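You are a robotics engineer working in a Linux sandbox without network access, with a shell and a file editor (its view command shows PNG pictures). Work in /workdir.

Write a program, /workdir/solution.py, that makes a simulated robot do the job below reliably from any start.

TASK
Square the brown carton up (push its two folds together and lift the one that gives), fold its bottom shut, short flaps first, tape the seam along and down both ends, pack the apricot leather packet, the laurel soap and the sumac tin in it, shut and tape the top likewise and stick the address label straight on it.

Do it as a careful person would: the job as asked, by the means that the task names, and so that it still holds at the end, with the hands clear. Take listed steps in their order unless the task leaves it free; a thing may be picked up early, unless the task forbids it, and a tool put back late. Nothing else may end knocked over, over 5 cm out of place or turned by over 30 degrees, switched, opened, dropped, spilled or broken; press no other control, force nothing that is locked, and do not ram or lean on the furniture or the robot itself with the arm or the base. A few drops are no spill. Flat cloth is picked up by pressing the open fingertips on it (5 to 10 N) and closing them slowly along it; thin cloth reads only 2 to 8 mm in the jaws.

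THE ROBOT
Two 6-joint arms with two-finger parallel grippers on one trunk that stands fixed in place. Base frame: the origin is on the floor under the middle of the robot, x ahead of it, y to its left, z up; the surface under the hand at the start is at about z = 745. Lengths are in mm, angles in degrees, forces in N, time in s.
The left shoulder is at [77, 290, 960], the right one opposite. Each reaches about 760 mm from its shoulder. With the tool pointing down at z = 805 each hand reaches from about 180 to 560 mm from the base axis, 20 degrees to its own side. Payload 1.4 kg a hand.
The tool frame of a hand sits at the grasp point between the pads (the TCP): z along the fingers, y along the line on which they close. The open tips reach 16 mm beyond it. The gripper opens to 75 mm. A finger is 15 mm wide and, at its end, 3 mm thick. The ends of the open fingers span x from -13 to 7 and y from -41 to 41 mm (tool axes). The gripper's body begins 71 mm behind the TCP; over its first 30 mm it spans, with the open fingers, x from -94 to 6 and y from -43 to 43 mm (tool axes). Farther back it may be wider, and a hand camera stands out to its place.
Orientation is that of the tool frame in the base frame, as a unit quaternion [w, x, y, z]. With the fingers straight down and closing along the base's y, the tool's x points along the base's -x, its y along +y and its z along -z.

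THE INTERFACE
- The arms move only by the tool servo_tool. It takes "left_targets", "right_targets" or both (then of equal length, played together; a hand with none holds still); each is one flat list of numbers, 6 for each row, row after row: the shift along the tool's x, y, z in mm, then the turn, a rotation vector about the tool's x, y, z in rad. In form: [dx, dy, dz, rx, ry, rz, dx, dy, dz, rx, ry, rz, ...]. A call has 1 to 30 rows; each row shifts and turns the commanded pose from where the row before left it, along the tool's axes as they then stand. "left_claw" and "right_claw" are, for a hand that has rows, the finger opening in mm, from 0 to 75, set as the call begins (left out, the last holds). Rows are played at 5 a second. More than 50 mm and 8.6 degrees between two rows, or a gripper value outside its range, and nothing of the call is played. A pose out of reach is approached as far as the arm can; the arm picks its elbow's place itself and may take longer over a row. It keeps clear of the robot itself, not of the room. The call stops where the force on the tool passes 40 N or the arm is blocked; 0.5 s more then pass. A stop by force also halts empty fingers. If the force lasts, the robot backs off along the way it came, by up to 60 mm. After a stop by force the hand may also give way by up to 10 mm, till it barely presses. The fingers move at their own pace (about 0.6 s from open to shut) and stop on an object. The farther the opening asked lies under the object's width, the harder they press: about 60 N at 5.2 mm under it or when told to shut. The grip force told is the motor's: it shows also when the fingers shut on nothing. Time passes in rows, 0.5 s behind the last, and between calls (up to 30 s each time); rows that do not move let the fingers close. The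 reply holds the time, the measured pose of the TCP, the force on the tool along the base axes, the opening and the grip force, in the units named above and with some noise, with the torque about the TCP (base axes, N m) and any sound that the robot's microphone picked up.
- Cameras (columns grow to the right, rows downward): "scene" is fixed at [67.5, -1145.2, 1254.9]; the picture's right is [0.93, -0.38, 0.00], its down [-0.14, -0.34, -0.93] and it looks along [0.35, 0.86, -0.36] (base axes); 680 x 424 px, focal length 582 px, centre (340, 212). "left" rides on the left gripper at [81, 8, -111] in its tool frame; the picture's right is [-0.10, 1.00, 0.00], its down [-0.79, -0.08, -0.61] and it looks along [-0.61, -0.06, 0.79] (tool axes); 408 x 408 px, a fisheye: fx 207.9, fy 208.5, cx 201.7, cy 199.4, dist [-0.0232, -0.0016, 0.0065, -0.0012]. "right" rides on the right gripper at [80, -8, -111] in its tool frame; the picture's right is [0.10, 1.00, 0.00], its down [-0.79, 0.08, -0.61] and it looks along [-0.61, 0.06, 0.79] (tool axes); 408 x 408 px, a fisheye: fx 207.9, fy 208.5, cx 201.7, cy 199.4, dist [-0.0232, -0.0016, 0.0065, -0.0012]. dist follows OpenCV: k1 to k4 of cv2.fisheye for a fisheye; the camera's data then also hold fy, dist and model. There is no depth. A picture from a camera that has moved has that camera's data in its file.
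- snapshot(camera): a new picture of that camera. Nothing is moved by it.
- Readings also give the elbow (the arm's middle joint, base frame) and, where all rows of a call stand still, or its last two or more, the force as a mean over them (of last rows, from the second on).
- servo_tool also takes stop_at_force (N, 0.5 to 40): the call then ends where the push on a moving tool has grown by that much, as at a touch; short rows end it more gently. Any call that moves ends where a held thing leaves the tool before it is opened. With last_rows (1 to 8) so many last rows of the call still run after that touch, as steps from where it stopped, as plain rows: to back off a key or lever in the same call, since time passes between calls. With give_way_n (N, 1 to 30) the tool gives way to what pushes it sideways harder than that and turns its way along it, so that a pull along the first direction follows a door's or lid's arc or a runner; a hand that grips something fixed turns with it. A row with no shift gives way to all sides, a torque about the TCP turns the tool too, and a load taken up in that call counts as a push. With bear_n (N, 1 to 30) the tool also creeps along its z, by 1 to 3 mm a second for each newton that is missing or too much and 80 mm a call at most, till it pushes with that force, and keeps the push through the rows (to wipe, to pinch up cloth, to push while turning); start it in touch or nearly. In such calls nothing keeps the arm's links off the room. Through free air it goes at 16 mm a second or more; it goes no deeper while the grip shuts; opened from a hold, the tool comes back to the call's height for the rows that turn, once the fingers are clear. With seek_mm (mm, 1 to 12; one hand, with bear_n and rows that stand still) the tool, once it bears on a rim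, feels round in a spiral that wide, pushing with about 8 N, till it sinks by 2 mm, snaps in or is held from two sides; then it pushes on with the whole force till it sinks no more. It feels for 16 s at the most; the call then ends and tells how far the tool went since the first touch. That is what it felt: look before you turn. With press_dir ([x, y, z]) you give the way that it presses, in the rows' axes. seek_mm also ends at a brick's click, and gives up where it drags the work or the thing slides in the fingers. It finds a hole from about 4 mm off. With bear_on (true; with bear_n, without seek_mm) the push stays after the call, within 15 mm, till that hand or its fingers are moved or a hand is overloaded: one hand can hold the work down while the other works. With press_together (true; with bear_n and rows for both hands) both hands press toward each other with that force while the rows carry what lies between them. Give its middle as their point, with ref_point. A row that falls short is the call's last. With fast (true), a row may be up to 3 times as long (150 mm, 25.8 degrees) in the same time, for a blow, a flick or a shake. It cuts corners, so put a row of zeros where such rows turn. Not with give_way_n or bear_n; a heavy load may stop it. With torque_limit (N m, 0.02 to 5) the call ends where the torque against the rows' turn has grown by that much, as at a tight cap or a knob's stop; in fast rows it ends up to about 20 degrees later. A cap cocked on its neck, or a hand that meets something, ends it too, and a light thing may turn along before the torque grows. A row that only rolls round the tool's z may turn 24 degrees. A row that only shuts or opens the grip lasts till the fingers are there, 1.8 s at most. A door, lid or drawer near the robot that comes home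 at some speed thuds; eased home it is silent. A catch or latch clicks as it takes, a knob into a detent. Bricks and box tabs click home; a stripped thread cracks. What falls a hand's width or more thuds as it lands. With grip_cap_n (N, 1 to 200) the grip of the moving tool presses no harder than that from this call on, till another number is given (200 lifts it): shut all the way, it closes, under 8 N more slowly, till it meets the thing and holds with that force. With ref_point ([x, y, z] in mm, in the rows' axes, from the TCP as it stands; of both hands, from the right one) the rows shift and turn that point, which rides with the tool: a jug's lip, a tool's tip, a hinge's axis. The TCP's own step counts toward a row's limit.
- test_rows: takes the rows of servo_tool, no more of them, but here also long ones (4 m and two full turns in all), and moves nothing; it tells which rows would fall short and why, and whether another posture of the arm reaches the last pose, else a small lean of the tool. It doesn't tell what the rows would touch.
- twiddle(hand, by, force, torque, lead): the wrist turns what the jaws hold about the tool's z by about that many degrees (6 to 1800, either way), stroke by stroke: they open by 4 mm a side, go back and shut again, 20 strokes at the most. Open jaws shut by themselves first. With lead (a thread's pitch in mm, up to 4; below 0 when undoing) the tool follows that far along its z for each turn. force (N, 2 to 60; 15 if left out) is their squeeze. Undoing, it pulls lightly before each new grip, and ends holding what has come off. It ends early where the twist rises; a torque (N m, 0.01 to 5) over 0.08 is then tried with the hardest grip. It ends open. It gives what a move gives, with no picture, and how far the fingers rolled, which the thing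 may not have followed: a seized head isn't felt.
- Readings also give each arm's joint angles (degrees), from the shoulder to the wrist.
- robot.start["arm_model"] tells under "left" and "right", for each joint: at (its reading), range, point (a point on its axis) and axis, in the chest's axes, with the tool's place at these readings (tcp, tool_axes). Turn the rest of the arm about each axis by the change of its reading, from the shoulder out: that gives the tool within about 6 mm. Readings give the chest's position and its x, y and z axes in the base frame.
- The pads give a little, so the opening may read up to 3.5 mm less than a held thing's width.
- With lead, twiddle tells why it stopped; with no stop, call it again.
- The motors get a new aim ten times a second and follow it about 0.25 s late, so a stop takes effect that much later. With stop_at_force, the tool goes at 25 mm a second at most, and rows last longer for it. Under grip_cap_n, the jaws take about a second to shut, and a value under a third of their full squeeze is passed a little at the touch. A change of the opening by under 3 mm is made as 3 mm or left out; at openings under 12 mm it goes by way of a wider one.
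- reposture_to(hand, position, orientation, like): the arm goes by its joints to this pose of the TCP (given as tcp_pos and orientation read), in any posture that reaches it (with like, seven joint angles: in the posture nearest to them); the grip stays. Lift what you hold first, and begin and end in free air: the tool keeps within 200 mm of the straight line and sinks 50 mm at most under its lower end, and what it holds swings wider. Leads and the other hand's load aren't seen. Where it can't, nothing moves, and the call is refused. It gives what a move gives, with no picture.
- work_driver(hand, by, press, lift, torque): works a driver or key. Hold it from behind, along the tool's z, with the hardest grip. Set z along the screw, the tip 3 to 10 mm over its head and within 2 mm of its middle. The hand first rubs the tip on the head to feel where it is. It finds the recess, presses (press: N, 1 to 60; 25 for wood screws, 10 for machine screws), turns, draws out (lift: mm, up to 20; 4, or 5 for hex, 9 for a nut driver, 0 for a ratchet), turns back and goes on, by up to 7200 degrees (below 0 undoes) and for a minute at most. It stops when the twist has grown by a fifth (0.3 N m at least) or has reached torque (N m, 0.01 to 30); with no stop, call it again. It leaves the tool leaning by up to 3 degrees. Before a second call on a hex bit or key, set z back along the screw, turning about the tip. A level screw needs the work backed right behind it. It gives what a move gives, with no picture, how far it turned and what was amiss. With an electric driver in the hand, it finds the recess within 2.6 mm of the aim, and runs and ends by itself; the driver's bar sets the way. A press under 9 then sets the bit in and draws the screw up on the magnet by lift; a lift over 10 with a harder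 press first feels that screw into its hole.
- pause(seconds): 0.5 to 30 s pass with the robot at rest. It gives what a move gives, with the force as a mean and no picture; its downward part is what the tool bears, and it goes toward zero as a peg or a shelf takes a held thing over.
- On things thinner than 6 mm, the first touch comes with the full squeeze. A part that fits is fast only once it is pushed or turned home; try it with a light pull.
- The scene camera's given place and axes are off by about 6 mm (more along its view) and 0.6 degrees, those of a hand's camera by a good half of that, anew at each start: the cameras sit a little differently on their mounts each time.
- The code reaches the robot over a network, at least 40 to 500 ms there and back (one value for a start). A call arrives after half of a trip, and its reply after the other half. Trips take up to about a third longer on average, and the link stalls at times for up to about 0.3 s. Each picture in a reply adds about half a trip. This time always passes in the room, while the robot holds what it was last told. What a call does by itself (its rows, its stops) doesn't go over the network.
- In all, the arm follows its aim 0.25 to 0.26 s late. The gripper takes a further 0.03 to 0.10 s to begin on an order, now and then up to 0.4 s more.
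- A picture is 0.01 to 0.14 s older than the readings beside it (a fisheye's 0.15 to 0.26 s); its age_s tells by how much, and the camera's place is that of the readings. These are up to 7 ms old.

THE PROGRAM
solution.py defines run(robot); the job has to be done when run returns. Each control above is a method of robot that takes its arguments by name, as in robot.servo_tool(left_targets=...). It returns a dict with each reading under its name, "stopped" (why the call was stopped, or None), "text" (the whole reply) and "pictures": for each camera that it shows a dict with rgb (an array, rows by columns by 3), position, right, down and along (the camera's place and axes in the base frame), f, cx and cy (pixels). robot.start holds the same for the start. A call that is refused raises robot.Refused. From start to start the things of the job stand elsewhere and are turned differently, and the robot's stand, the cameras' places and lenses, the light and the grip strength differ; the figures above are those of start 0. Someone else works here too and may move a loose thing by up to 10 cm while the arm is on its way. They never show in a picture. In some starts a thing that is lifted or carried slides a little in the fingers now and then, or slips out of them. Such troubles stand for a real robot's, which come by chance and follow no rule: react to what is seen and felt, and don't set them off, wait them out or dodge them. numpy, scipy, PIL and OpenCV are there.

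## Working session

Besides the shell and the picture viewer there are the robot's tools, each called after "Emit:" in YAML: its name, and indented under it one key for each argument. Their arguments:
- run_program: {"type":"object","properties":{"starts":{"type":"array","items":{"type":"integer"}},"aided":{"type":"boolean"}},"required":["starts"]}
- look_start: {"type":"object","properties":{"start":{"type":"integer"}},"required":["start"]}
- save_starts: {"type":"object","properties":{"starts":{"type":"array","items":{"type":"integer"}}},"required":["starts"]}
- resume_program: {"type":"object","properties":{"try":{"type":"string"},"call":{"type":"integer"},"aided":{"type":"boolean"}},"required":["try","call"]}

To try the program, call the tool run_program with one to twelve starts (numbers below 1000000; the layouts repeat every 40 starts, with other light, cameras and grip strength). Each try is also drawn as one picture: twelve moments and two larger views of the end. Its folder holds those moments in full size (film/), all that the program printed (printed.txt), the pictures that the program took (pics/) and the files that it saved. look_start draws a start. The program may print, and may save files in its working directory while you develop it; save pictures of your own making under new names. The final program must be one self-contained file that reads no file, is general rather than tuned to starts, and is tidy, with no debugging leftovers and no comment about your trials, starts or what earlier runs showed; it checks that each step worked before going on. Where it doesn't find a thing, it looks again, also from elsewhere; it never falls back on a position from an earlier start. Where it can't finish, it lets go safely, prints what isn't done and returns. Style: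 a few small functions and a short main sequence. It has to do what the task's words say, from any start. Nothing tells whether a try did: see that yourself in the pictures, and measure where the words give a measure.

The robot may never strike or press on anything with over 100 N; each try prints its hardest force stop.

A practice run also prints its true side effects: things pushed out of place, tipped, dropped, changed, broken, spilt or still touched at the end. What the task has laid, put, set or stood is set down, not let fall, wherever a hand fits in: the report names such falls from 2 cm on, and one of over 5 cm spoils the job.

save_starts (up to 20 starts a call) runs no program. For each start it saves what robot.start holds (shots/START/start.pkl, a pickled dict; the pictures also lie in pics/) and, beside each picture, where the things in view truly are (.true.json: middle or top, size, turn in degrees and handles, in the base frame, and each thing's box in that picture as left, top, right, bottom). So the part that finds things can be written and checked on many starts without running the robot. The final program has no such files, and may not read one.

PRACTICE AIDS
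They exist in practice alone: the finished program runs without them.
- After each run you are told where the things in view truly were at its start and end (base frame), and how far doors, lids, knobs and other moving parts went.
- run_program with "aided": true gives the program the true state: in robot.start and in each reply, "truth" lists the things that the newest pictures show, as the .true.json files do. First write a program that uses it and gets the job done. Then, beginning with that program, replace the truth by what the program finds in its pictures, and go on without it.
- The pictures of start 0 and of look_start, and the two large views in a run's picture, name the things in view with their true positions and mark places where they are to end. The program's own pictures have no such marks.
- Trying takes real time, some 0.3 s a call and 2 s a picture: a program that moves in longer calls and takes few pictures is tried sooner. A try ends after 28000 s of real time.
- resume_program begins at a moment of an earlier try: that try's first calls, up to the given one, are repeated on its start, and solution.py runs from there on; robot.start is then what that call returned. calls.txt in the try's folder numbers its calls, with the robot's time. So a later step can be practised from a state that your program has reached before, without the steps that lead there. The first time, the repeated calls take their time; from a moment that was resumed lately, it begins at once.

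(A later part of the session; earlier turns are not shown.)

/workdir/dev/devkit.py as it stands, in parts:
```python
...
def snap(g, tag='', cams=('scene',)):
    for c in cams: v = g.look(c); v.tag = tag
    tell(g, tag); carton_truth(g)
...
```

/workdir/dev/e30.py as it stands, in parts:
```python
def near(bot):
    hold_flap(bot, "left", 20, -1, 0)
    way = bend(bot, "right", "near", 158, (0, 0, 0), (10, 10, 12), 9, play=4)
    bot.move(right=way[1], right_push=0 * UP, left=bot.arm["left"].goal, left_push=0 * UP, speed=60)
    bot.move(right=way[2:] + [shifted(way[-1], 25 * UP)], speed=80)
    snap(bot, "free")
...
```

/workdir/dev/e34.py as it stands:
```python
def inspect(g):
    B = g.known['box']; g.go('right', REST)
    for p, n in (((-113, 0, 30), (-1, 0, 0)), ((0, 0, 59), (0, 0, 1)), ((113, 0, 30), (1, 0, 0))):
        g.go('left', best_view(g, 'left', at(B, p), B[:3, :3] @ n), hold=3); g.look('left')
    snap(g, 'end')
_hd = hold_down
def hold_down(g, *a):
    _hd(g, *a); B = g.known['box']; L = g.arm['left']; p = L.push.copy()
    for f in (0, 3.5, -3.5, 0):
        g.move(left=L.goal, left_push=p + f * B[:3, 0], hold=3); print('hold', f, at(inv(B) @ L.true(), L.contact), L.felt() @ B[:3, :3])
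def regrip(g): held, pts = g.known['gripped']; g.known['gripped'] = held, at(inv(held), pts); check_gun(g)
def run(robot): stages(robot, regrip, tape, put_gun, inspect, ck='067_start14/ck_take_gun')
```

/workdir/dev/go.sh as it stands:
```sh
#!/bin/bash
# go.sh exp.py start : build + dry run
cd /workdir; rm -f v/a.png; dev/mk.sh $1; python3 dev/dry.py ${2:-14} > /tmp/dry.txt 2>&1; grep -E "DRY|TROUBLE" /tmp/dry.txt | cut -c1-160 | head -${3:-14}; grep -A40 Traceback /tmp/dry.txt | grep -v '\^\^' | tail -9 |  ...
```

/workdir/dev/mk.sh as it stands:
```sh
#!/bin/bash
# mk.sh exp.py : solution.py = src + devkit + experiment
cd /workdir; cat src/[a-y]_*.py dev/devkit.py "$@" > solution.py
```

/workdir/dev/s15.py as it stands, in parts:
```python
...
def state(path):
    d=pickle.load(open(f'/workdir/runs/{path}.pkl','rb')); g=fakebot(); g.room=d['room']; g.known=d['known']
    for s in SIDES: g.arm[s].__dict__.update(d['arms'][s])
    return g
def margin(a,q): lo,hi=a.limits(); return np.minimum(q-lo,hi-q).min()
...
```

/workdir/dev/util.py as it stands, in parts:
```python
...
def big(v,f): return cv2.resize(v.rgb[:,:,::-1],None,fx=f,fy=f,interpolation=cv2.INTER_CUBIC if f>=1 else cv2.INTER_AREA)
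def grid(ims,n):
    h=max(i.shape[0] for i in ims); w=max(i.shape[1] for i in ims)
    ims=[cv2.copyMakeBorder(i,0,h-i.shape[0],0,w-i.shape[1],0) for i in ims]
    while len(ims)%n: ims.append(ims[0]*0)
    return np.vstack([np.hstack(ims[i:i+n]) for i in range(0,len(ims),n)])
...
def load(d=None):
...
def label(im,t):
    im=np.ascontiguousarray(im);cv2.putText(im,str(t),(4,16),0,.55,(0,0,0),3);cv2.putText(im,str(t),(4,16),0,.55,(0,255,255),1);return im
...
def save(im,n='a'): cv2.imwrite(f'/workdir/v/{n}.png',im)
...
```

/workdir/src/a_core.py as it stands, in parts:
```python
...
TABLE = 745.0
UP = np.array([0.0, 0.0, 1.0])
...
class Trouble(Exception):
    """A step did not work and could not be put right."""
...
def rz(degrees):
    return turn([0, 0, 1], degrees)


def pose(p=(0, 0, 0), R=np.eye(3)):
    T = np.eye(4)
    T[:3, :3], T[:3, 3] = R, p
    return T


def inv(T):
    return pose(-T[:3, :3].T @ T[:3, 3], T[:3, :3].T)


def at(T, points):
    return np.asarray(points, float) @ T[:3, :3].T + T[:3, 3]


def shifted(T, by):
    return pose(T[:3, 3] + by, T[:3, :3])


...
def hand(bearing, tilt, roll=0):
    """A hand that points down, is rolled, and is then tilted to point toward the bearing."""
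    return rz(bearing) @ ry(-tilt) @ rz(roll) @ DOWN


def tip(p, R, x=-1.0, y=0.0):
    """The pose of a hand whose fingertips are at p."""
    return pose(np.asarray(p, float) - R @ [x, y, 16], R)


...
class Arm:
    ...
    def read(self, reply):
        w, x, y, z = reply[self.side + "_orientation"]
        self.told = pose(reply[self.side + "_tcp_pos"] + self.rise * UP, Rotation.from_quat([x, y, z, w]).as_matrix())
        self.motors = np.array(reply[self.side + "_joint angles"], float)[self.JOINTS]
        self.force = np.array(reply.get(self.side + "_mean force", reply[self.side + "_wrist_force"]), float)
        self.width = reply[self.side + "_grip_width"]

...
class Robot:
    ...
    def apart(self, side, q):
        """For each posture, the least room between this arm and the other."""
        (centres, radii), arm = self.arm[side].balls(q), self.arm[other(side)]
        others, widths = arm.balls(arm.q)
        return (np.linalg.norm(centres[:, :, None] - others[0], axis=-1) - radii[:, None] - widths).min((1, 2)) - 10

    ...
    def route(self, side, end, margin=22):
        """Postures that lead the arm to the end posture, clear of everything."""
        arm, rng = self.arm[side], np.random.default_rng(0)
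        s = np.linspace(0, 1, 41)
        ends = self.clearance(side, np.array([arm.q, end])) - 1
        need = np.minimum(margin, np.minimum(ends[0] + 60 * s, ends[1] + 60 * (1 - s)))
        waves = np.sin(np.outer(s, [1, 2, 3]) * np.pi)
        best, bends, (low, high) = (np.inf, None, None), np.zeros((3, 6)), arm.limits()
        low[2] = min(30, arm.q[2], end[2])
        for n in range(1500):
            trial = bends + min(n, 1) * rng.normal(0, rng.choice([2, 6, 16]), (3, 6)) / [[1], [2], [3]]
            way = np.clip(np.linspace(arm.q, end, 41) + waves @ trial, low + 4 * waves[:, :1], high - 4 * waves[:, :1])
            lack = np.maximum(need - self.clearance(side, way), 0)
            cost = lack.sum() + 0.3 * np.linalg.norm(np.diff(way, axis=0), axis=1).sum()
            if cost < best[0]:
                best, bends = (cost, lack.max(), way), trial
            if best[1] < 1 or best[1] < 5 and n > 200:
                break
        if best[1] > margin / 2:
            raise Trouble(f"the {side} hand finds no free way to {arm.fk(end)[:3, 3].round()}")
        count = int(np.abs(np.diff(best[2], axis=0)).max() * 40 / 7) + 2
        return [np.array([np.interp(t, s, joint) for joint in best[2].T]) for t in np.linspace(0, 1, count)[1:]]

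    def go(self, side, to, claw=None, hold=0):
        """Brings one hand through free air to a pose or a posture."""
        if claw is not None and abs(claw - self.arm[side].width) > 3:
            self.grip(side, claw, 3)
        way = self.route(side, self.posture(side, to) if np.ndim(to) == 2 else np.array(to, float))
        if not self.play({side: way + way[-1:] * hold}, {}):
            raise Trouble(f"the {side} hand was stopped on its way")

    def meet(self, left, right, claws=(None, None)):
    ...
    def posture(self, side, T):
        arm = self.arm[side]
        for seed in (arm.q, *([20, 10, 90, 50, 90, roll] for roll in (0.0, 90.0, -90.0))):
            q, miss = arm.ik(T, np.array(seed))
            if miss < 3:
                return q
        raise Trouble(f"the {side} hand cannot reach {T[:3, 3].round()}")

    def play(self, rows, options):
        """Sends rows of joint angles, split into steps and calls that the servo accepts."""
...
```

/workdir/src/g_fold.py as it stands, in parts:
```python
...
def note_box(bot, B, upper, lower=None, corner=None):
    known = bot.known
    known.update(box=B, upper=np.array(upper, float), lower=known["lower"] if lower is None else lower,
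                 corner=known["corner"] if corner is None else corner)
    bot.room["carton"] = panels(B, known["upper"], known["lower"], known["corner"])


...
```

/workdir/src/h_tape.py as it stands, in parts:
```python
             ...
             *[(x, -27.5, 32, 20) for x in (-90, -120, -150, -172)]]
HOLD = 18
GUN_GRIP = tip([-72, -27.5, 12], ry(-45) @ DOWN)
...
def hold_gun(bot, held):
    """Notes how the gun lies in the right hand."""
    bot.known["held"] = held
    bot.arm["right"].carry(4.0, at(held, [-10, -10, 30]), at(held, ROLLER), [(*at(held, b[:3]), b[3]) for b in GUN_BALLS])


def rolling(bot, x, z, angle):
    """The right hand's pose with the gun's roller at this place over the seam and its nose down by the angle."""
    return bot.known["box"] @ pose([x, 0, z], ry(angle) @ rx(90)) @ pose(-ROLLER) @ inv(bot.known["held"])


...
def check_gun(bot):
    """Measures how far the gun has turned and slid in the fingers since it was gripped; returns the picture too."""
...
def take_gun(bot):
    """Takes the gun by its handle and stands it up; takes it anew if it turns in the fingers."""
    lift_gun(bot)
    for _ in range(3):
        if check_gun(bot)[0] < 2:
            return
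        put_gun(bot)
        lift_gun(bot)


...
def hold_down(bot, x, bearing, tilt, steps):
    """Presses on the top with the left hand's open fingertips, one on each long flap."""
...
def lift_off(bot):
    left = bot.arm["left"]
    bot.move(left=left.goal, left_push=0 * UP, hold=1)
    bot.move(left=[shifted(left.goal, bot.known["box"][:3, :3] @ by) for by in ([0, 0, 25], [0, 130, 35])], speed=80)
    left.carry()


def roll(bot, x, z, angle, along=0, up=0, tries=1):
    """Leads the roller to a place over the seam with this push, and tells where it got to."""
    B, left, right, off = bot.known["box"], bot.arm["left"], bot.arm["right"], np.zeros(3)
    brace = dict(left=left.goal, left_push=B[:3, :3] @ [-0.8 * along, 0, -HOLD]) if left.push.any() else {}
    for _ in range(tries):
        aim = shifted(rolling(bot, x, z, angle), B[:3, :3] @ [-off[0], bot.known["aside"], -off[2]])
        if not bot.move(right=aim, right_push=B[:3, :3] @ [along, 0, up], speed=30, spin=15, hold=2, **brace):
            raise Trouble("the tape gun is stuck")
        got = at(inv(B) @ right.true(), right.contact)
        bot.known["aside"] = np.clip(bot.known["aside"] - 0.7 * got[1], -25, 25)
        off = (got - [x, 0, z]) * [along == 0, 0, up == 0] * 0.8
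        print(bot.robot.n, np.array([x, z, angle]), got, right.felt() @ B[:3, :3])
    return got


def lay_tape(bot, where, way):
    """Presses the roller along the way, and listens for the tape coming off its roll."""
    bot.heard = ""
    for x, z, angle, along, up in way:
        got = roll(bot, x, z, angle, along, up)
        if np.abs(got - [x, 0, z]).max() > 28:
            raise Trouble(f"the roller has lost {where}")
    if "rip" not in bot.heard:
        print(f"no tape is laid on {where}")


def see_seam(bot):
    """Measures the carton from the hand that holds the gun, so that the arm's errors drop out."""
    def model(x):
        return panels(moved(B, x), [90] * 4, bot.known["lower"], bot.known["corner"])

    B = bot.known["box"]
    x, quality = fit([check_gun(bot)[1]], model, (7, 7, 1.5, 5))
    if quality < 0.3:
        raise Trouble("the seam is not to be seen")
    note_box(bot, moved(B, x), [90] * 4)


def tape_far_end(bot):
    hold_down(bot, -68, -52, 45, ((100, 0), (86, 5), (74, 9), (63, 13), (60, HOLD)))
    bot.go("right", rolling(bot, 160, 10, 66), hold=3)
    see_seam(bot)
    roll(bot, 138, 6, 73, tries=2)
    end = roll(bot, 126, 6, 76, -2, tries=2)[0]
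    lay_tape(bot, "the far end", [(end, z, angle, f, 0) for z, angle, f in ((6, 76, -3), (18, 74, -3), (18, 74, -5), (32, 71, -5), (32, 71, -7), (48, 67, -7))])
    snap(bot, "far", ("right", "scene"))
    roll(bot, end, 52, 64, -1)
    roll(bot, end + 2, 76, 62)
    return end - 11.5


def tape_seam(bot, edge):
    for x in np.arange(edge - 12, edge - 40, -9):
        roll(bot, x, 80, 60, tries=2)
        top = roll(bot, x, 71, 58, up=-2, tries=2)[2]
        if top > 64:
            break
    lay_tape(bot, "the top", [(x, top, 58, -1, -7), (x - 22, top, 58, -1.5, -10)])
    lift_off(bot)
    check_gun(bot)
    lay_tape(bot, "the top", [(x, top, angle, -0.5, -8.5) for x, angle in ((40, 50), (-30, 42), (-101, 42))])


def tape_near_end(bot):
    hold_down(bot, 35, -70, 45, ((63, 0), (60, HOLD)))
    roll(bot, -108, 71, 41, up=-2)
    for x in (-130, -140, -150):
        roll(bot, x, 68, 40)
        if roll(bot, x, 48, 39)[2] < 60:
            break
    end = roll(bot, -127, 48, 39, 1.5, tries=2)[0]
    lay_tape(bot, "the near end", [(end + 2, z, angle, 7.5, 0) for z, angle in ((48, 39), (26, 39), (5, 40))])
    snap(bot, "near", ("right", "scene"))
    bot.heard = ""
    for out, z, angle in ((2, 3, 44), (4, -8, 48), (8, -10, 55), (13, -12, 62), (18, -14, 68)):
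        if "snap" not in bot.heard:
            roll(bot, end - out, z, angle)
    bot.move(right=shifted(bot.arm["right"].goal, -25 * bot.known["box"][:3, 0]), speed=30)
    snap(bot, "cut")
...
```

Emit:
resume_program:
  try: "067_start14"
  call: 230
  aided: true

```text
start 14: the program ran to its end; ended at 720 s after 69 calls; force stops 0; side effects: parcel gun is still touched; picture: runs/068_start14/film.png
truly, at the start (base frame, mm): apricot leather packet middle [402.0, 390.0, 760.0], turned -170.0 degrees; brown carton inside top [446.0, -24.0, 823.0], turned -90.0 degrees; laurel soap middle [360.0, -362.0, 766.0], turned -90.0 degrees; sumac tin middle [460.0, -366.0, 763.0], turned -94.0 degrees; address label middle [427.0, 255.0, 825.0], turned -170.0 degrees; brown carton back bottom flap middle [402.0, -174.0, 756.0], turned to 0.0 degrees (shut 90.0, open 0.0); brown carton right bottom flap middle [406.0, -209.0, 749.0], turned to -0.0 degrees (shut 90.0, open 0.0); brown carton left bottom flap middle [406.0, 11.0, 753.0], turned to 0.0 degrees (shut 90.0, open 0.0); label feeder middle [433.0, 222.0, 787.0], turned -170.0 degrees; brown carton front bottom flap middle [402.0, -24.0, 747.0], turned to 0.0 degrees (shut 90.0, open 0.0); brown carton back wall middle [496.0, -173.0, 756.0], turned to 178.0 degrees (shut 90.0, open 0.0); brown carton right wall middle [496.0, -209.0, 749.0], turned to 2.0 degrees (shut 90.0, open 0.0); brown carton left wall middle [495.0, 12.0, 753.0], turned to 2.0 degrees (shut 90.0, open 0.0); label tray middle [420.0, 297.0, 751.0], turned -170.0 degrees; brown carton back top flap middle [590.0, -173.0, 756.0], turned to 0.0 degrees (shut 90.0, open 0.0); brown carton right top flap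 middle [586.0, -208.0, 749.0], turned to -0.0 degrees (shut 90.0, open 0.0)
truly, at the end (base frame, mm): brown carton middle [405.0, -140.0, 876.0], turned 18.0 degrees; apricot leather packet middle [402.0, 391.0, 760.0], turned -169.0 degrees; brown carton inside top [382.0, -67.0, 926.0], turned 18.0 degrees; laurel soap middle [360.0, -362.0, 766.0], turned -90.0 degrees; sumac tin middle [460.0, -366.0, 763.0], turned -94.0 degrees; address label middle [427.0, 255.0, 825.0], turned -169.0 degrees; red tape gun middle [185.0, -147.0, 1247.0], turned 7.0 degrees; brown carton back bottom flap middle [376.0, -28.0, 932.0], turned to 90.4 degrees (shut 90.0, open 0.0); brown carton back wall middle [364.0, 8.0, 876.0], turned to 92.6 degrees (shut 90.0, open 0.0); brown carton right bottom flap middle [454.0, -41.0, 926.0], turned to 93.3 degrees (shut 90.0, open 0.0); brown carton front bottom flap middle [394.0, -103.0, 932.0], turned to 90.3 degrees (shut 90.0, open 0.0); brown carton left bottom flap middle [315.0, -90.0, 928.0], turned to 90.8 degrees (shut 90.0, open 0.0); brown carton back top flap middle [364.0, 8.0, 783.0], turned to 0.6 degrees (shut 90.0, open 0.0); brown carton left wall middle [278.0, -100.0, 876.0], turned to 87.4 degrees (shut 90.0, open 0.0); label feeder middle [433.0, 223.0, 787.0], turned -169.0 degrees; brown carton left top flap middle [278.0, -100.0, 787.0], turned to 0.0 degrees (shut 90.0, open 0.0)
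truly, parts that move: brown carton back bottom flap turns from 90 (shut) to 0 (open) degrees: 0 at the start, 0 to 90.4 on the way, 90.4 at the end; brown carton right bottom flap turns from 90 (shut) to 0 (open) degrees: -0 at the start, -0 to 93.4 on the way, 93.3 at the end; brown carton left bottom flap turns from 90 (shut) to 0 (open) degrees: 0 at the start, 0 to 90.8 on the way, 90.8 at the end; brown carton front bottom flap turns from 90 (shut) to 0 (open) degrees: 0 at the start, 0 to 90.3 on the way, 90.3 at the end; brown carton back wall turns from 90 (shut) to 0 (open) degrees: 178 at the start, 92.5 to 178 on the way, 92.6 at the end; brown carton right wall turns from 90 (shut) to 0 (open) degrees: 2 at the start, 2 to 87.5 on the way, 87.5 at the end; brown carton left wall turns from 90 (shut) to 0 (open) degrees: 2 at the start, 2 to 87.5 on the way, 87.4 at the end; brown carton back top flap turns from 90 (shut) to 0 (open) degrees: 0 at the start, -0.2 to 3.7 on the way, 0.6 at the end
[ 0.3  1.2 -8.8]
  call 265 heard: rip
265 [81.6 66.5 58. ] [80.5 -0.6 66.3] [ -1.2   0.5 -10.4]
slid [-0.3 -0.6]
  call 269 heard: rip, rip
269 [40.  66.5 50. ] [40.6  0.5 67.5] [  0.8   1.2 -10.3]
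  call 270 heard: rip, rip
270 [-30.   66.5  42. ] [-28.6  -1.   67.5] [  2.5   2.4 -11.8]
  call 271 heard: rip, rip
271 [-101.    66.5   42. ] [-99.7  -0.3  66.5] [  2.    2.1 -11.5]
hold 0 [29.6  5.2 54.1] [  0.3   0.1 -17.3]
hold 3.5 [32.8  4.9 55.9] [  4.   -1.1 -18.9]
hold -3.5 [27.6  3.4 54.5] [ -2.8  -0.2 -17.8]
hold 0 [31.8  4.  56.3] [  0.6  -1.  -18.8]
  call 279 heard: rip
279 [-108   71   41] [-110.4    0.6   68.1] [ 3.8  2.5 -5.7]
280 [-130   68   40] [-134.     2.5   67.1] [ 5.   2.7 -4.5]
281 [-130   48   39] [-132.8    3.3   50.4] [ 5.4  2.7 -5.1]
282 [-127   48   39] [-131.7    4.5   47.1] [ 5.7  1.7 -4. ]
283 [-127   48   39] [-132.1   -1.    46. ] [ 7.1  2.7 -5.4]
  call 284 heard: rip
284 [-130.1   48.    39. ] [-128.7   -2.1   52.3] [12.1  2.2 -4.6]
  call 285 heard: rip
285 [-130.1   26.    39. ] [-128.3    0.7   33.5] [11.7  2.2 -4.1]
  call 286 heard: rip
286 [-130.1    5.    40. ] [-129.5    3.1   12.8] [12.8  2.6 -5.3]
288 near l [405. -70. 937.] e[-8.  1. -6.] a2 P[ -4.9  -1.5 -18. ] w75 r [ 253. -108.  896.] e[-1.  6.  8.] a2 P[11.8  5.6 -5.3] w22
     Bt1 C[ 405 -139  876]y18t90 Ft2 e gun[ 187 -122 1013]y18t91
289 [-134.1    3.    44. ] [-139.8   -2.4   -0. ] [ 3.6  2.1 -3.8]
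290 [-136.1   -8.    48. ] [-139.3   -3.   -12. ] [ 2.3  1.5 -3.1]
291 [-140.1  -10.    55. ] [-141.6   -0.6  -12.6] [ 0.7  0.5 -1.3]
292 [-145.1  -12.    62. ] [-153.5    3.1  -12.9] [ 2.5  2.2 -4.8]
293 [-150.1  -14.    68. ] [-162.1    6.7   -9.6] [ 2.6  2.2 -6.1]
295 cut l [407. -68. 938.] e[-6.  2. -5.] a2 P[  0.5  -0.1 -17.9] w75 r [ 207. -123.  870.] e[-3.  2.  2.] a1 P[ 0.7  1.6 -3.3] w22
     e gun[ 211 -117 1011]y19t91
checkpoint tape at call 297
297  l [377.  61. 993.] e[ 0. -1.  1.] a0 P[ 0.2  0.1 -0. ] w75 r [ 207. -123.  870.] e[-3.  2.  1.] a1 P[ 0.8  2.  -4. ] w22
     C[ 405 -140  876]y18t90 e gun[ 212 -117 1010]y19t91 eeder[433 223 787]y-169t0
  call 298 STOP ['right hand out of reach, approached as far as the arm can: row 12 (row 12: joint 4 at its end (1 is at the shoulder); short by 21.0 mm and 5.0 degrees)']
  call 298 heard: snap
TROUBLE the right hand was stopped on its way
299 trouble l [377.  61. 993.] e[ 0. -1.  1.] a0 P[ 0.2  0.1 -0. ] w75 r [ 306. -148. 1182.] e[-0.  6. 13.] a4 P[ 8.6 -0.8 -4.8] w22
     e gun[ 185 -147 1247]y7t74
```

```bash
cd /workdir; head -48 runs/068_start14/printed.txt | cut -c1-150; cd dev; python3 -c "
from util import *
V,_,_=load('068')
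print([(v.n,v.name) for v in V])
S=[v for v in V if v.name=='scene']
ims=[label(cv2.resize(s.rgb[10:310,130:430,::-1],None,fx=2,fy=2,interpolation=cv2.INTER_CUBIC),s.n) for s in S[1:]]
save(grid(ims,3))
"
```

```text
slid [-0.2 -0.5]
checkpoint regrip at call 231
231  l [ 319.    7. 1109.] e[-2.  3.  2.] a0 P[ 0.6 -0.7 -1.2] w28 r [ 482. -228.  924.] e[-1. -0. -4.] a1 P[ 1.   0.9 -1.4] w22
      soap[ 360 -362  766]y-90t0 B92 Bb53 Bt-0 C[ 407 -146  876]y15t90 Fb53 Ft2 L88 Lb90 Lt0 Rb93 acket[402 391 760]y-169t0 c tin[ 460 -366  763]y-94t
hold 0 [-70.   -0.6  61.3] [  0.7  -0.6 -18.7]
hold 3.5 [-53.9   1.   61.9] [  0.6   2.1 -15.2]
hold -3.5 [-77.8  -4.9  61.3] [ -1.2  -1.6 -21.1]
hold 0 [-69.7  -4.8  61.4] [  0.2   0.4 -18.4]
slid [ 0.2 -1.5]
      fit [245] [-4.5 -1.2 -0.1  5.5] 0.59
246 [138   6  73] [135.1  -0.6   5.4] [ 0.4  0.5 -0.9]
247 [138   6  73] [138.8   0.1   4.9] [ 0.   0.1 -0. ]
248 [126   6  76] [127.6   0.6   4.6] [-1.4  0.7 -1.6]
249 [126   6  76] [127.1   0.5   4.3] [-1.8  0.2 -0.7]
250 [127.1   6.   76. ] [125.6   0.1   2.4] [-2.5  0.4 -1. ]
251 [127.1  18.   74. ] [125.6  -0.9  14.1] [-2.4  0.6 -1.1]
  call 252 heard: rip
252 [127.1  18.   74. ] [123.1  -1.3  15.4] [-4.3  0.7 -1.2]
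  call 253 heard: rip
253 [127.1  32.   71. ] [121.8  -2.5  26.5] [-4.1  0.9 -1.1]
254 [127.1  32.   71. ] [115.6   2.7  29.3] [-5.9  0.5 -0.4]
255 [127.1  48.   67. ] [113.4   3.1  39.4] [-5.6  0.2  0.1]
257 far l [343. -86. 942.] e[26.  8.  5.] a6 P[ -0.7   3.1 -13.9] w75 r [488. -49. 922.] e[-14.  -1.  -9.] a3 P[-5.5 -1.1  0.1] w22
     B93 Bb90 Bt2 C[ 401 -139  879]y18t90 Fb90 Ft1 L87 Lb91 e gun[ 496  -36 1069]y17t91
  call 258 heard: rip
258 [127.1  52.   64. ] [119.6  -1.5  47.9] [-0.2  0.4 -0.7]
259 [129.1  76.   62. ] [128.3   0.5  78.3] [ 1.   0.8 -1.7]
260 [103.6  80.   60. ] [101.6  -1.5  76.5] [ 0.9  0.8 -1.4]
261 [103.6  80.   60. ] [102.   -0.8  79.5] [ 0.7  0.6 -1.2]
262 [103.6  71.   58. ] [99.5 -1.7 66.7] [ 1.1  1.  -3.4]
263 [103.6  71.   58. ] [103.5  -0.3  66.5] [ 0.9  0.8 -3.2]
  call 264 heard: rip
264 [103.6  66.5  58. ] [101.9   0.4  66.6] [ 0.3  1.2 -8.8]
  call 265 heard: rip
265 [81.6 66.5 58. ] [80.5 -0.6 66.3] [ -1.2   0.5 -10.4]
slid [-0.3 -0.6]
  call 269 heard: rip, rip
269 [40.  66.5 50. ] [40.6  0.5 67.5] [  0.8   1.2 -10.3]
  call 270 heard: rip, rip
270 [-30.   66.5  42. ] [-28.6  -1.   67.5] [  2.5   2.4 -11.8]
  call 271 heard: rip, rip
271 [-101.    66.5   42. ] [-99.7  -0.3  66.5] [  2.    2.1 -11.5]
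hold 0 [29.6  5.2 54.1] [  0.3   0.1 -17.3]
hold 3.5 [32.8  4.9 55.9] [  4.   -1.1 -18.9]
hold -3.5 [27.6  3.4 54.5] [ -2.8  -0.2 -17.8]
hold 0 [31.8  4.  56.3] [  0.6  -1.  -18.8]
  call 279 heard: rip
279 [-108   71   41] [-110.4    0.6   68.1] [ 3.8  2.5 -5.7]
[(231, 'right'), (245, 'right'), (256, 'right'), (257, 'scene'), (268, 'right'), (287, 'right'), (288, 'scene'), (295, 'scene'), (299, 'scene')]
```

View /workdir/v/a.png

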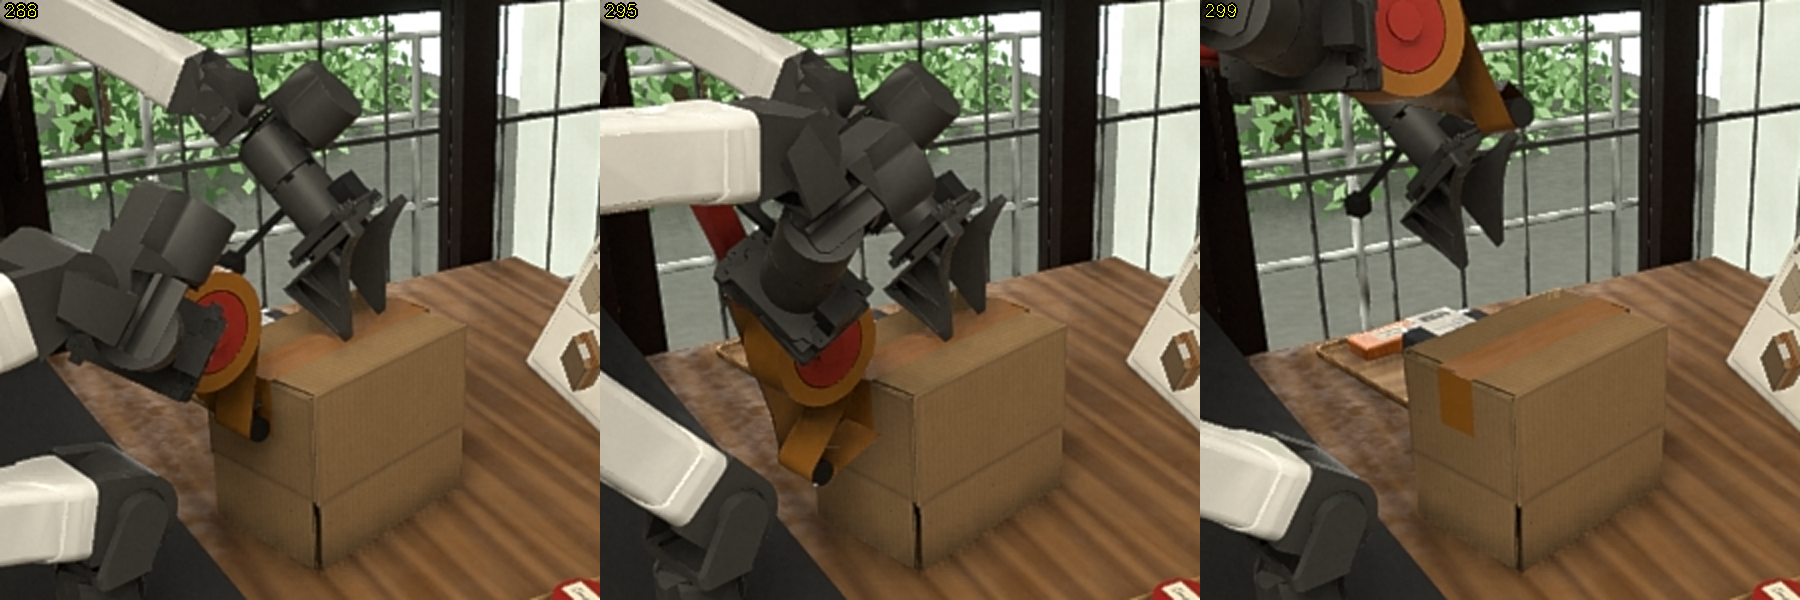

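```bash
cd /workdir
cd dev; cat > s16.py <<'E'
from s15 import *
g=state('067_start14/ck_take_gun'); L,R=g.arm['left'],g.arm['right']; hold_gun(g,inv(GUN_GRIP))
for B,lo in ((g.known['box'],[0]*4),(pose([437,-70,TABLE+59.3],rz(14)),[90]*4)):
    g.known['lower']=lo; note_box(g,B,[90]*4)
    qs=[]
    for p in [(160,10,66),(126,6,76),(125,48,67),(100,75,62),(80,71,60)]:
        R.q=g.posture('right',rolling(g,*p)); qs.append(R.q)
    print([round(margin(R,q)) for q in qs])
    for tilt in (10,20,30):
        for bear in (-10,-30,-50):
          out=[]
          for x in (-80,-65):
            L.width=75; T=tip(at(B,[x,0,61]),B[:3,:3]@hand(bear,tilt),x=4)
            try: L.q=g.posture('left',shifted(T,60*UP)); m=margin(L,L.q); L.q=g.posture('left',T)
            except Trouble: out.append('no'); continue
            out.append(f"{x}: m{m:.0f} {margin(L,L.q):.0f} {(g.apart('right',np.array(qs))+10).round().astype(int)}")
          print('  ',bear,tilt,*out)
E
python3 s16.py
```

```text
[23, 10, 21, 23, 23]
   -10 10 no no
   -30 10 no no
   -50 10 no no
   -10 20 no no
   -30 20 -80: m0 18 [47 38 65 28  1] no
   -50 20 -80: m7 24 [50 43 66 25 -2] -65: m6 23 [ 52  46  50   9 -16]
   -10 30 -80: m1 18 [47 36 64 59 31] -65: m1 18 [48 39 68 48 21]
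   -30 30 -80: m17 32 [60 52 75 62 35] -65: m18 32 [62 55 77 46 20]
   -50 30 -80: m27 41 [73 68 86 55 31] -65: m27 41 [74 68 74 41 18]
[23, 11, 23, 23, 24]
   -10 10 no no
   -30 10 no no
   -50 10 no no
   -10 20 -80: m9 24 [52 37 66 26 -2] -65: m8 23 [ 53  40  50  10 -17]
   -30 20 -80: m18 32 [55 41 65 24 -3] -65: m17 31 [ 56  44  49   8 -18]
   -50 20 -80: m23 37 [58 45 62 21 -6] -65: m22 36 [ 60  49  46   6 -19]
   -10 30 -80: m21 34 [57 38 82 60 33] -65: m21 35 [59 42 80 45 17]
   -30 30 -80: m35 47 [69 54 89 57 31] -65: m35 47 [70 56 78 42 17]
   -50 30 -80: m42 55 [81 69 86 52 28] -65: m42 54 [79 70 74 38 16]
```

```bash
cd /workdir; python3 - <<'E'
s=open('src/a_core.py').read()
s=s.replace('''        low[2] = min(30, arm.q[2], end[2])
''','''        low[2] = min(30, arm.q[2], end[2])
        spare = np.minimum(3 * waves[:, :1], 1) * (3 + arm.weight * np.array([0, 0, 0, 2, 2, 1]))
''').replace("low + 4 * waves[:, :1], high - 4 * waves[:, :1])","low + spare, high - spare)")
s=s.replace('''        way = self.route(side, self.posture(side, to) if np.ndim(to) == 2 else np.array(to, float))
        if not self.play({side: way + way[-1:] * hold}, {}):
            raise Trouble(f"the {side} hand was stopped on its way")
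''','''        for _ in range(3):
            way = self.route(side, self.posture(side, to) if np.ndim(to) == 2 else np.array(to, float))
            if self.play({side: way + way[-1:] * hold}, {}):
                return
        raise Trouble(f"the {side} hand was stopped on its way")
''')
open('src/a_core.py','w').write(s)
s=open('src/h_tape.py').read()
s=s.replace("HOLD = 18","HOLD = 22").replace("[-0.8 * along, 0, -HOLD]","[-0.4 * along, 0, -HOLD]")
a=s.index('def lay_tape'); b=s.index('def see_seam')
s=s[:a]+'''def lay_tape(bot, where, way):
    """Presses the roller along the way, and listens for the tape coming off its roll."""
    bot.heard = ""
    for x, z, angle, along, up in way:
        got = roll(bot, x, z, angle, along, up, 2 if up == 0 else 1)
        if np.abs(got - [x, 0, z]).max() > 22:
            raise Trouble(f"the roller has lost {where}")
    if "rip" not in bot.heard:
        print(f"no tape is laid on {where}")


'''+s[b:]
a=s.index('def tape_far_end')
s=s[:a]+'''def tape_far_end(bot):
    hold_down(bot, -72, -50, 31, ((100, 0), (86, 5), (74, 9), (63, 13), (60, HOLD)))
    bot.go("right", rolling(bot, 160, 10, 66), hold=3)
    see_seam(bot)
    roll(bot, 138, 4, 73, tries=2)
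    end = roll(bot, 126, 4, 76, -2, tries=2)[0]
    lay_tape(bot, "the far end", [(end - 3, z, angle, -5.5, 0) for z, angle in ((4, 76), (26, 72), (46, 68))])
    snap(bot, "far")
    roll(bot, end, 52, 65, -1)
    roll(bot, end + 2, 76, 62)
    return end - 11.5


def tape_seam(bot, edge):
    for x in np.arange(edge - 12, edge - 40, -9):
        roll(bot, x, 80, 61, tries=2)
        top = roll(bot, x, 71, 60, up=-2)[2]
        if top > 62:
            break
    lay_tape(bot, "the top", [(x, top, 60, -1, -7), (x - 22, top, 60, -1.5, -9)])
    lift_off(bot)
    check_gun(bot)
    lay_tape(bot, "the top", [(x, top, angle, -0.5, -7.5) for x, angle in ((40, 50), (-30, 42), (-101, 42))])
    return top - 11.5


def tape_near_end(bot, top):
    hold_down(bot, 35, -70, 45, ((63, 0), (60, HOLD)))
    roll(bot, -108, top + 12, 41, up=-2)
    for x in (-130, -140, -150):
        roll(bot, x, top + 10, 40)
        if roll(bot, x, top - 9, 39)[2] < top + 3:
            break
    end = roll(bot, -127, top - 9, 39, 1.5, tries=2)[0]
    lay_tape(bot, "the near end", [(end + 2, top - down, angle, 5.5, 0) for down, angle in ((9, 39), (30, 39), (51, 40))])
    snap(bot, "near")
    bot.heard = ""
    roll(bot, end - 4, top - 53, 43)
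    roll(bot, end - 4, top - 86, 46, tries=2)
    for out, angle in ((2, 52), (4, 57), (6, 62), (9, 68)):
        if "snap" not in bot.heard:
            roll(bot, end - out, top - 86, angle, 2)
    roll(bot, end - 25, top - 80, angle)
    snap(bot, "cut")
    lift_off(bot)


def tape(bot):
    """Rolls one strip up the far wall, along the seam and down the near wall, and cuts it."""
    bot.known["aside"] = 0
    tape_near_end(bot, tape_seam(bot, tape_far_end(bot)))
'''
open('src/h_tape.py','w').write(s)
E
sed -i 's/    for f in (0, 3.5, -3.5, 0):/    for f in (0, 3.5, -3.5, 0) * (a[0] < 0):/' dev/e34.py; dev/go.sh dev/e34.py 14 30
```

```text
built
```

Emit:
resume_program:
  try: "067_start14"
  call: 230
  aided: true

```text
start 14: the program ran to its end; ended at 652 s after 38 calls; force stops 0; side effects: parcel back bottom is still touched; parcel front bottom is still touched; parcel gun is still touched; picture: runs/069_start14/film.png
truly, at the start (base frame, mm): apricot leather packet middle [402.0, 390.0, 760.0], turned -170.0 degrees; brown carton inside top [446.0, -24.0, 823.0], turned -90.0 degrees; laurel soap middle [360.0, -362.0, 766.0], turned -90.0 degrees; sumac tin middle [460.0, -366.0, 763.0], turned -94.0 degrees; address label middle [427.0, 255.0, 825.0], turned -170.0 degrees; brown carton back bottom flap middle [402.0, -174.0, 756.0], turned to 0.0 degrees (shut 90.0, open 0.0); brown carton right bottom flap middle [406.0, -209.0, 749.0], turned to -0.0 degrees (shut 90.0, open 0.0); brown carton left bottom flap middle [406.0, 11.0, 753.0], turned to 0.0 degrees (shut 90.0, open 0.0); label feeder middle [433.0, 222.0, 787.0], turned -170.0 degrees; brown carton front bottom flap middle [402.0, -24.0, 747.0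], turned to 0.0 degrees (shut 90.0, open 0.0); brown carton back wall middle [496.0, -173.0, 756.0], turned to 178.0 degrees (shut 90.0, open 0.0); brown carton right wall middle [496.0, -209.0, 749.0], turned to 2.0 degrees (shut 90.0, open 0.0); brown carton left wall middle [495.0, 12.0, 753.0], turned to 2.0 degrees (shut 90.0, open 0.0); label tray middle [420.0, 297.0, 751.0], turned -170.0 degrees; brown carton back top flap middle [590.0, -173.0, 756.0], turned to 0.0 degrees (shut 90.0, open 0.0); brown carton right top flap middle [586.0, -208.0, 749.0], turned to -0.0 degrees (shut 90.0, open 0.0)
truly, at the end (base frame, mm): brown carton middle [407.0, -145.0, 876.0], turned 15.0 degrees; apricot leather packet middle [402.0, 391.0, 760.0], turned -169.0 degrees; brown carton inside top [387.0, -70.0, 926.0], turned 15.0 degrees; laurel soap middle [360.0, -362.0, 766.0], turned -90.0 degrees; sumac tin middle [460.0, -366.0, 763.0], turned -94.0 degrees; address label middle [427.0, 255.0, 825.0], turned -169.0 degrees; brown carton left bottom flap middle [319.0, -90.0, 928.0], turned to 90.8 degrees (shut 90.0, open 0.0); red tape gun middle [437.0, -53.0, 1092.0], turned 17.0 degrees; brown carton left wall middle [282.0, -99.0, 876.0], turned to 87.4 degrees (shut 90.0, open 0.0); brown carton front bottom flap middle [397.0, -108.0, 932.0], turned to 90.3 degrees (shut 90.0, open 0.0); brown carton back bottom flap middle [383.0, -31.0, 932.0], turned to 90.4 degrees (shut 90.0, open 0.0); brown carton back wall middle [373.0, 5.0, 876.0], turned to 92.6 degrees (shut 90.0, open 0.0); brown carton right bottom flap middle [461.0, -49.0, 926.0], turned to 93.4 degrees (shut 90.0, open 0.0); brown carton left top flap middle [282.0, -99.0, 787.0],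 turned to 0.0 degrees (shut 90.0, open 0.0); brown carton front top flap middle [407.0, -143.0, 783.0], turned to 1.6 degrees (shut 90.0, open 0.0); brown carton back top flap middle [373.0, 5.0, 783.0], turned to 0.9 degrees (shut 90.0, open 0.0)
truly, parts that move: brown carton back bottom flap turns from 90 (shut) to 0 (open) degrees: 0 at the start, 0 to 90.4 on the way, 90.4 at the end; brown carton right bottom flap turns from 90 (shut) to 0 (open) degrees: -0 at the start, -0 to 93.4 on the way, 93.4 at the end; brown carton left bottom flap turns from 90 (shut) to 0 (open) degrees: 0 at the start, 0 to 90.8 on the way, 90.8 at the end; brown carton front bottom flap turns from 90 (shut) to 0 (open) degrees: 0 at the start, 0 to 90.3 on the way, 90.3 at the end; brown carton back wall turns from 90 (shut) to 0 (open) degrees: 178 at the start, 92.5 to 178 on the way, 92.6 at the end; brown carton right wall turns from 90 (shut) to 0 (open) degrees: 2 at the start, 2 to 2 on the way, 2 at the end; brown carton left wall turns from 90 (shut) to 0 (open) degrees: 2 at the start, 2 to 87.5 on the way, 87.4 at the end; brown carton back top flap turns from 90 (shut) to 0 (open) degrees: 0 at the start, -0.2 to 2.8 on the way, 0.9 at the end
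0. -4.] a1 P[ 1.   0.9 -1.4] w22
      soap[ 360 -362  766]y-90t0 B92 Bb53 Bt-0 C[ 407 -146  876]y15t90 Fb53 Ft2 L88 Lb90 Lt0 Rb93 acket[402 391 760]y-169t0 c tin[ 460 -366  763]y-94t0 e gun[ 445 -227 1063]y17t91 label[427 255 825]y-169t0
hold 0 [-73.6   0.   60. ] [  0.2  -0.  -22.1]
hold 3.5 [-72.    0.4  61.2] [  3.5   0.1 -21.8]
hold -3.5 [-76.1  -1.   60.3] [ -2.9   0.  -22.5]
hold 0 [-75.2  -0.9  61.4] [  0.6  -0.2 -22.7]
slid [-0.3 -1. ]
      fit [245] [-0.7 -1.8 -0.1  6.1] 0.53
246 [138   4  73] [134.9   0.4   2.4] [-0.  -0.1  0.2]
247 [138   4  73] [139.2  -0.    3.5] [-0.1 -0.1  0.1]
248 [126   4  76] [124.1   0.6   1.5] [-1.5  0.5 -1.2]
249 [126   4  76] [123.6   0.4   2.1] [-1.9 -0.2  0.1]
250 [120.6   4.   76. ] [119.8   2.5   2.2] [-5.1  0.1 -1.1]
251 [120.6   4.   76. ] [120.1   2.1   2.4] [-4.9  0.1 -1. ]
  call 252 heard: rip
252 [120.6  26.   72. ] [118.7  -5.4  21.7] [-5.3  0.3 -0.4]
253 [120.6  26.   72. ] [119.6  -6.3  30.1] [-4.5  1.6 -2.1]
  call 254 heard: rip
254 [120.6  46.   68. ] [119.6  -3.4  38.8] [-4.8  1.3 -0.9]
255 [120.6  46.   68. ] [119.9  -1.9  45. ] [-4.9  1.2 -0.8]
256 far l [313. -96. 937.] e[-1. -1. -0.] a0 P[  2.2   0.6 -22. ] w75 r [500. -52. 928.] e[ 1. -8. -7.] a1 P[-5.1  0.  -0.8] w22
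     B93 Bb90 Bt1 C[ 407 -144  876]y15t90 Fb90 L87 Lb91 e gun[ 502  -36 1075]y15t90
257 [123.6  52.   65. ] [121.4   0.7  47.5] [-0.5  0.9 -0.7]
258 [125.6  76.   62. ] [124.7   5.9  74.4] [ 0.3  0.3 -0.4]
259 [100.1  80.   61. ] [95.5  2.3 76.7] [0.3 0.2 0.1]
260 [100.1  80.   61. ] [101.2   1.6  81.5] [ 0.8  0.6 -1.1]
261 [100.1  71.   60. ] [94.8 -1.2 66.2] [ 0.5  0.5 -2.4]
  call 262 heard: rip
262 [100.1  66.2  60. ] [92.5  0.7 66.1] [-0.2  0.6 -7.7]
  call 263 heard: rip
263 [78.1 66.2 60. ] [74.9 -0.8 66. ] [-1.   0.5 -9.7]
  call 264 STOP ['left hand out of reach, approached as far as the arm can: row 3 (row 3: the arm would meet the other arm; short by 19.0 mm and 4.0 degrees)']
  call 265 STOP ['left hand out of reach, approached as far as the arm can: row 1 (row 1: the arm would meet the other arm; short by 19.0 mm and 1.0 degrees)']
slid [0.1 0.2]
  call 267 STOP ['right hand out of reach, approached as far as the arm can: row 1 (row 1: the arm would meet the other arm; short by 6.0 mm and 1.0 degrees)']
TROUBLE the tape gun is stuck
268 trouble l [310. -95. 955.] e[ 0. -3.  2.] a1 P[ 0.1  0.6 -9.5] w75 r [456. -60. 948.] e[-3. -2. -0.] a0 P[-1.   0.4 -9.9] w22
     C[ 407 -145  876]y15t90 e gun[ 437  -53 1092]y17t91
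```

```bash
cd /workdir; head -50 runs/069_start14/printed.txt | cut -c1-130; cd dev; python3 -c "
from util import *
V,_,_=load('069')
S=[v for v in V if v.name=='left'][-3:]
ims=[label(big(s,1.2),s.n) for s in S]+[label(cv2.resize(V[-1].rgb[100:424,130:600,::-1],None,fx=1.,fy=1.),V[-1].n)]
save(grid(ims,4))
"
```

```text
slid [-0.2 -0.5]
checkpoint regrip at call 231
231  l [ 319.    7. 1109.] e[-2.  3.  2.] a0 P[ 0.6 -0.7 -1.2] w28 r [ 482. -228.  924.] e[-1. -0. -4.] a1 P[ 1.   0.9 -1.4] w22
      soap[ 360 -362  766]y-90t0 B92 Bb53 Bt-0 C[ 407 -146  876]y15t90 Fb53 Ft2 L88 Lb90 Lt0 Rb93 acket[402 391 760]y-169t0 c tin[
hold 0 [-73.6   0.   60. ] [  0.2  -0.  -22.1]
hold 3.5 [-72.    0.4  61.2] [  3.5   0.1 -21.8]
hold -3.5 [-76.1  -1.   60.3] [ -2.9   0.  -22.5]
hold 0 [-75.2  -0.9  61.4] [  0.6  -0.2 -22.7]
slid [-0.3 -1. ]
      fit [245] [-0.7 -1.8 -0.1  6.1] 0.53
246 [138   4  73] [134.9   0.4   2.4] [-0.  -0.1  0.2]
247 [138   4  73] [139.2  -0.    3.5] [-0.1 -0.1  0.1]
248 [126   4  76] [124.1   0.6   1.5] [-1.5  0.5 -1.2]
249 [126   4  76] [123.6   0.4   2.1] [-1.9 -0.2  0.1]
250 [120.6   4.   76. ] [119.8   2.5   2.2] [-5.1  0.1 -1.1]
251 [120.6   4.   76. ] [120.1   2.1   2.4] [-4.9  0.1 -1. ]
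  call 252 heard: rip
252 [120.6  26.   72. ] [118.7  -5.4  21.7] [-5.3  0.3 -0.4]
253 [120.6  26.   72. ] [119.6  -6.3  30.1] [-4.5  1.6 -2.1]
  call 254 heard: rip
254 [120.6  46.   68. ] [119.6  -3.4  38.8] [-4.8  1.3 -0.9]
255 [120.6  46.   68. ] [119.9  -1.9  45. ] [-4.9  1.2 -0.8]
256 far l [313. -96. 937.] e[-1. -1. -0.] a0 P[  2.2   0.6 -22. ] w75 r [500. -52. 928.] e[ 1. -8. -7.] a1 P[-5.1  0.  -0.8] w22
     B93 Bb90 Bt1 C[ 407 -144  876]y15t90 Fb90 L87 Lb91 e gun[ 502  -36 1075]y15t90
257 [123.6  52.   65. ] [121.4   0.7  47.5] [-0.5  0.9 -0.7]
258 [125.6  76.   62. ] [124.7   5.9  74.4] [ 0.3  0.3 -0.4]
259 [100.1  80.   61. ] [95.5  2.3 76.7] [0.3 0.2 0.1]
260 [100.1  80.   61. ] [101.2   1.6  81.5] [ 0.8  0.6 -1.1]
261 [100.1  71.   60. ] [94.8 -1.2 66.2] [ 0.5  0.5 -2.4]
  call 262 heard: rip
262 [100.1  66.2  60. ] [92.5  0.7 66.1] [-0.2  0.6 -7.7]
  call 263 heard: rip
263 [78.1 66.2 60. ] [74.9 -0.8 66. ] [-1.   0.5 -9.7]
  call 264 STOP ['left hand out of reach, approached as far as the arm can: row 3 (row 3: the arm would meet the other arm; short 
  call 265 STOP ['left hand out of reach, approached as far as the arm can: row 1 (row 1: the arm would meet the other arm; short 
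slid [0.1 0.2]
  call 267 STOP ['right hand out of reach, approached as far as the arm can: row 1 (row 1: the arm would meet the other arm; short
TROUBLE the tape gun is stuck
268 trouble l [310. -95. 955.] e[ 0. -3.  2.] a1 P[ 0.1  0.6 -9.5] w75 r [456. -60. 948.] e[-3. -2. -0.] a0 P[-1.   0.4 -9.9] w22
     C[ 407 -145  876]y15t90 e gun[ 437  -53 1092]y17t91
```

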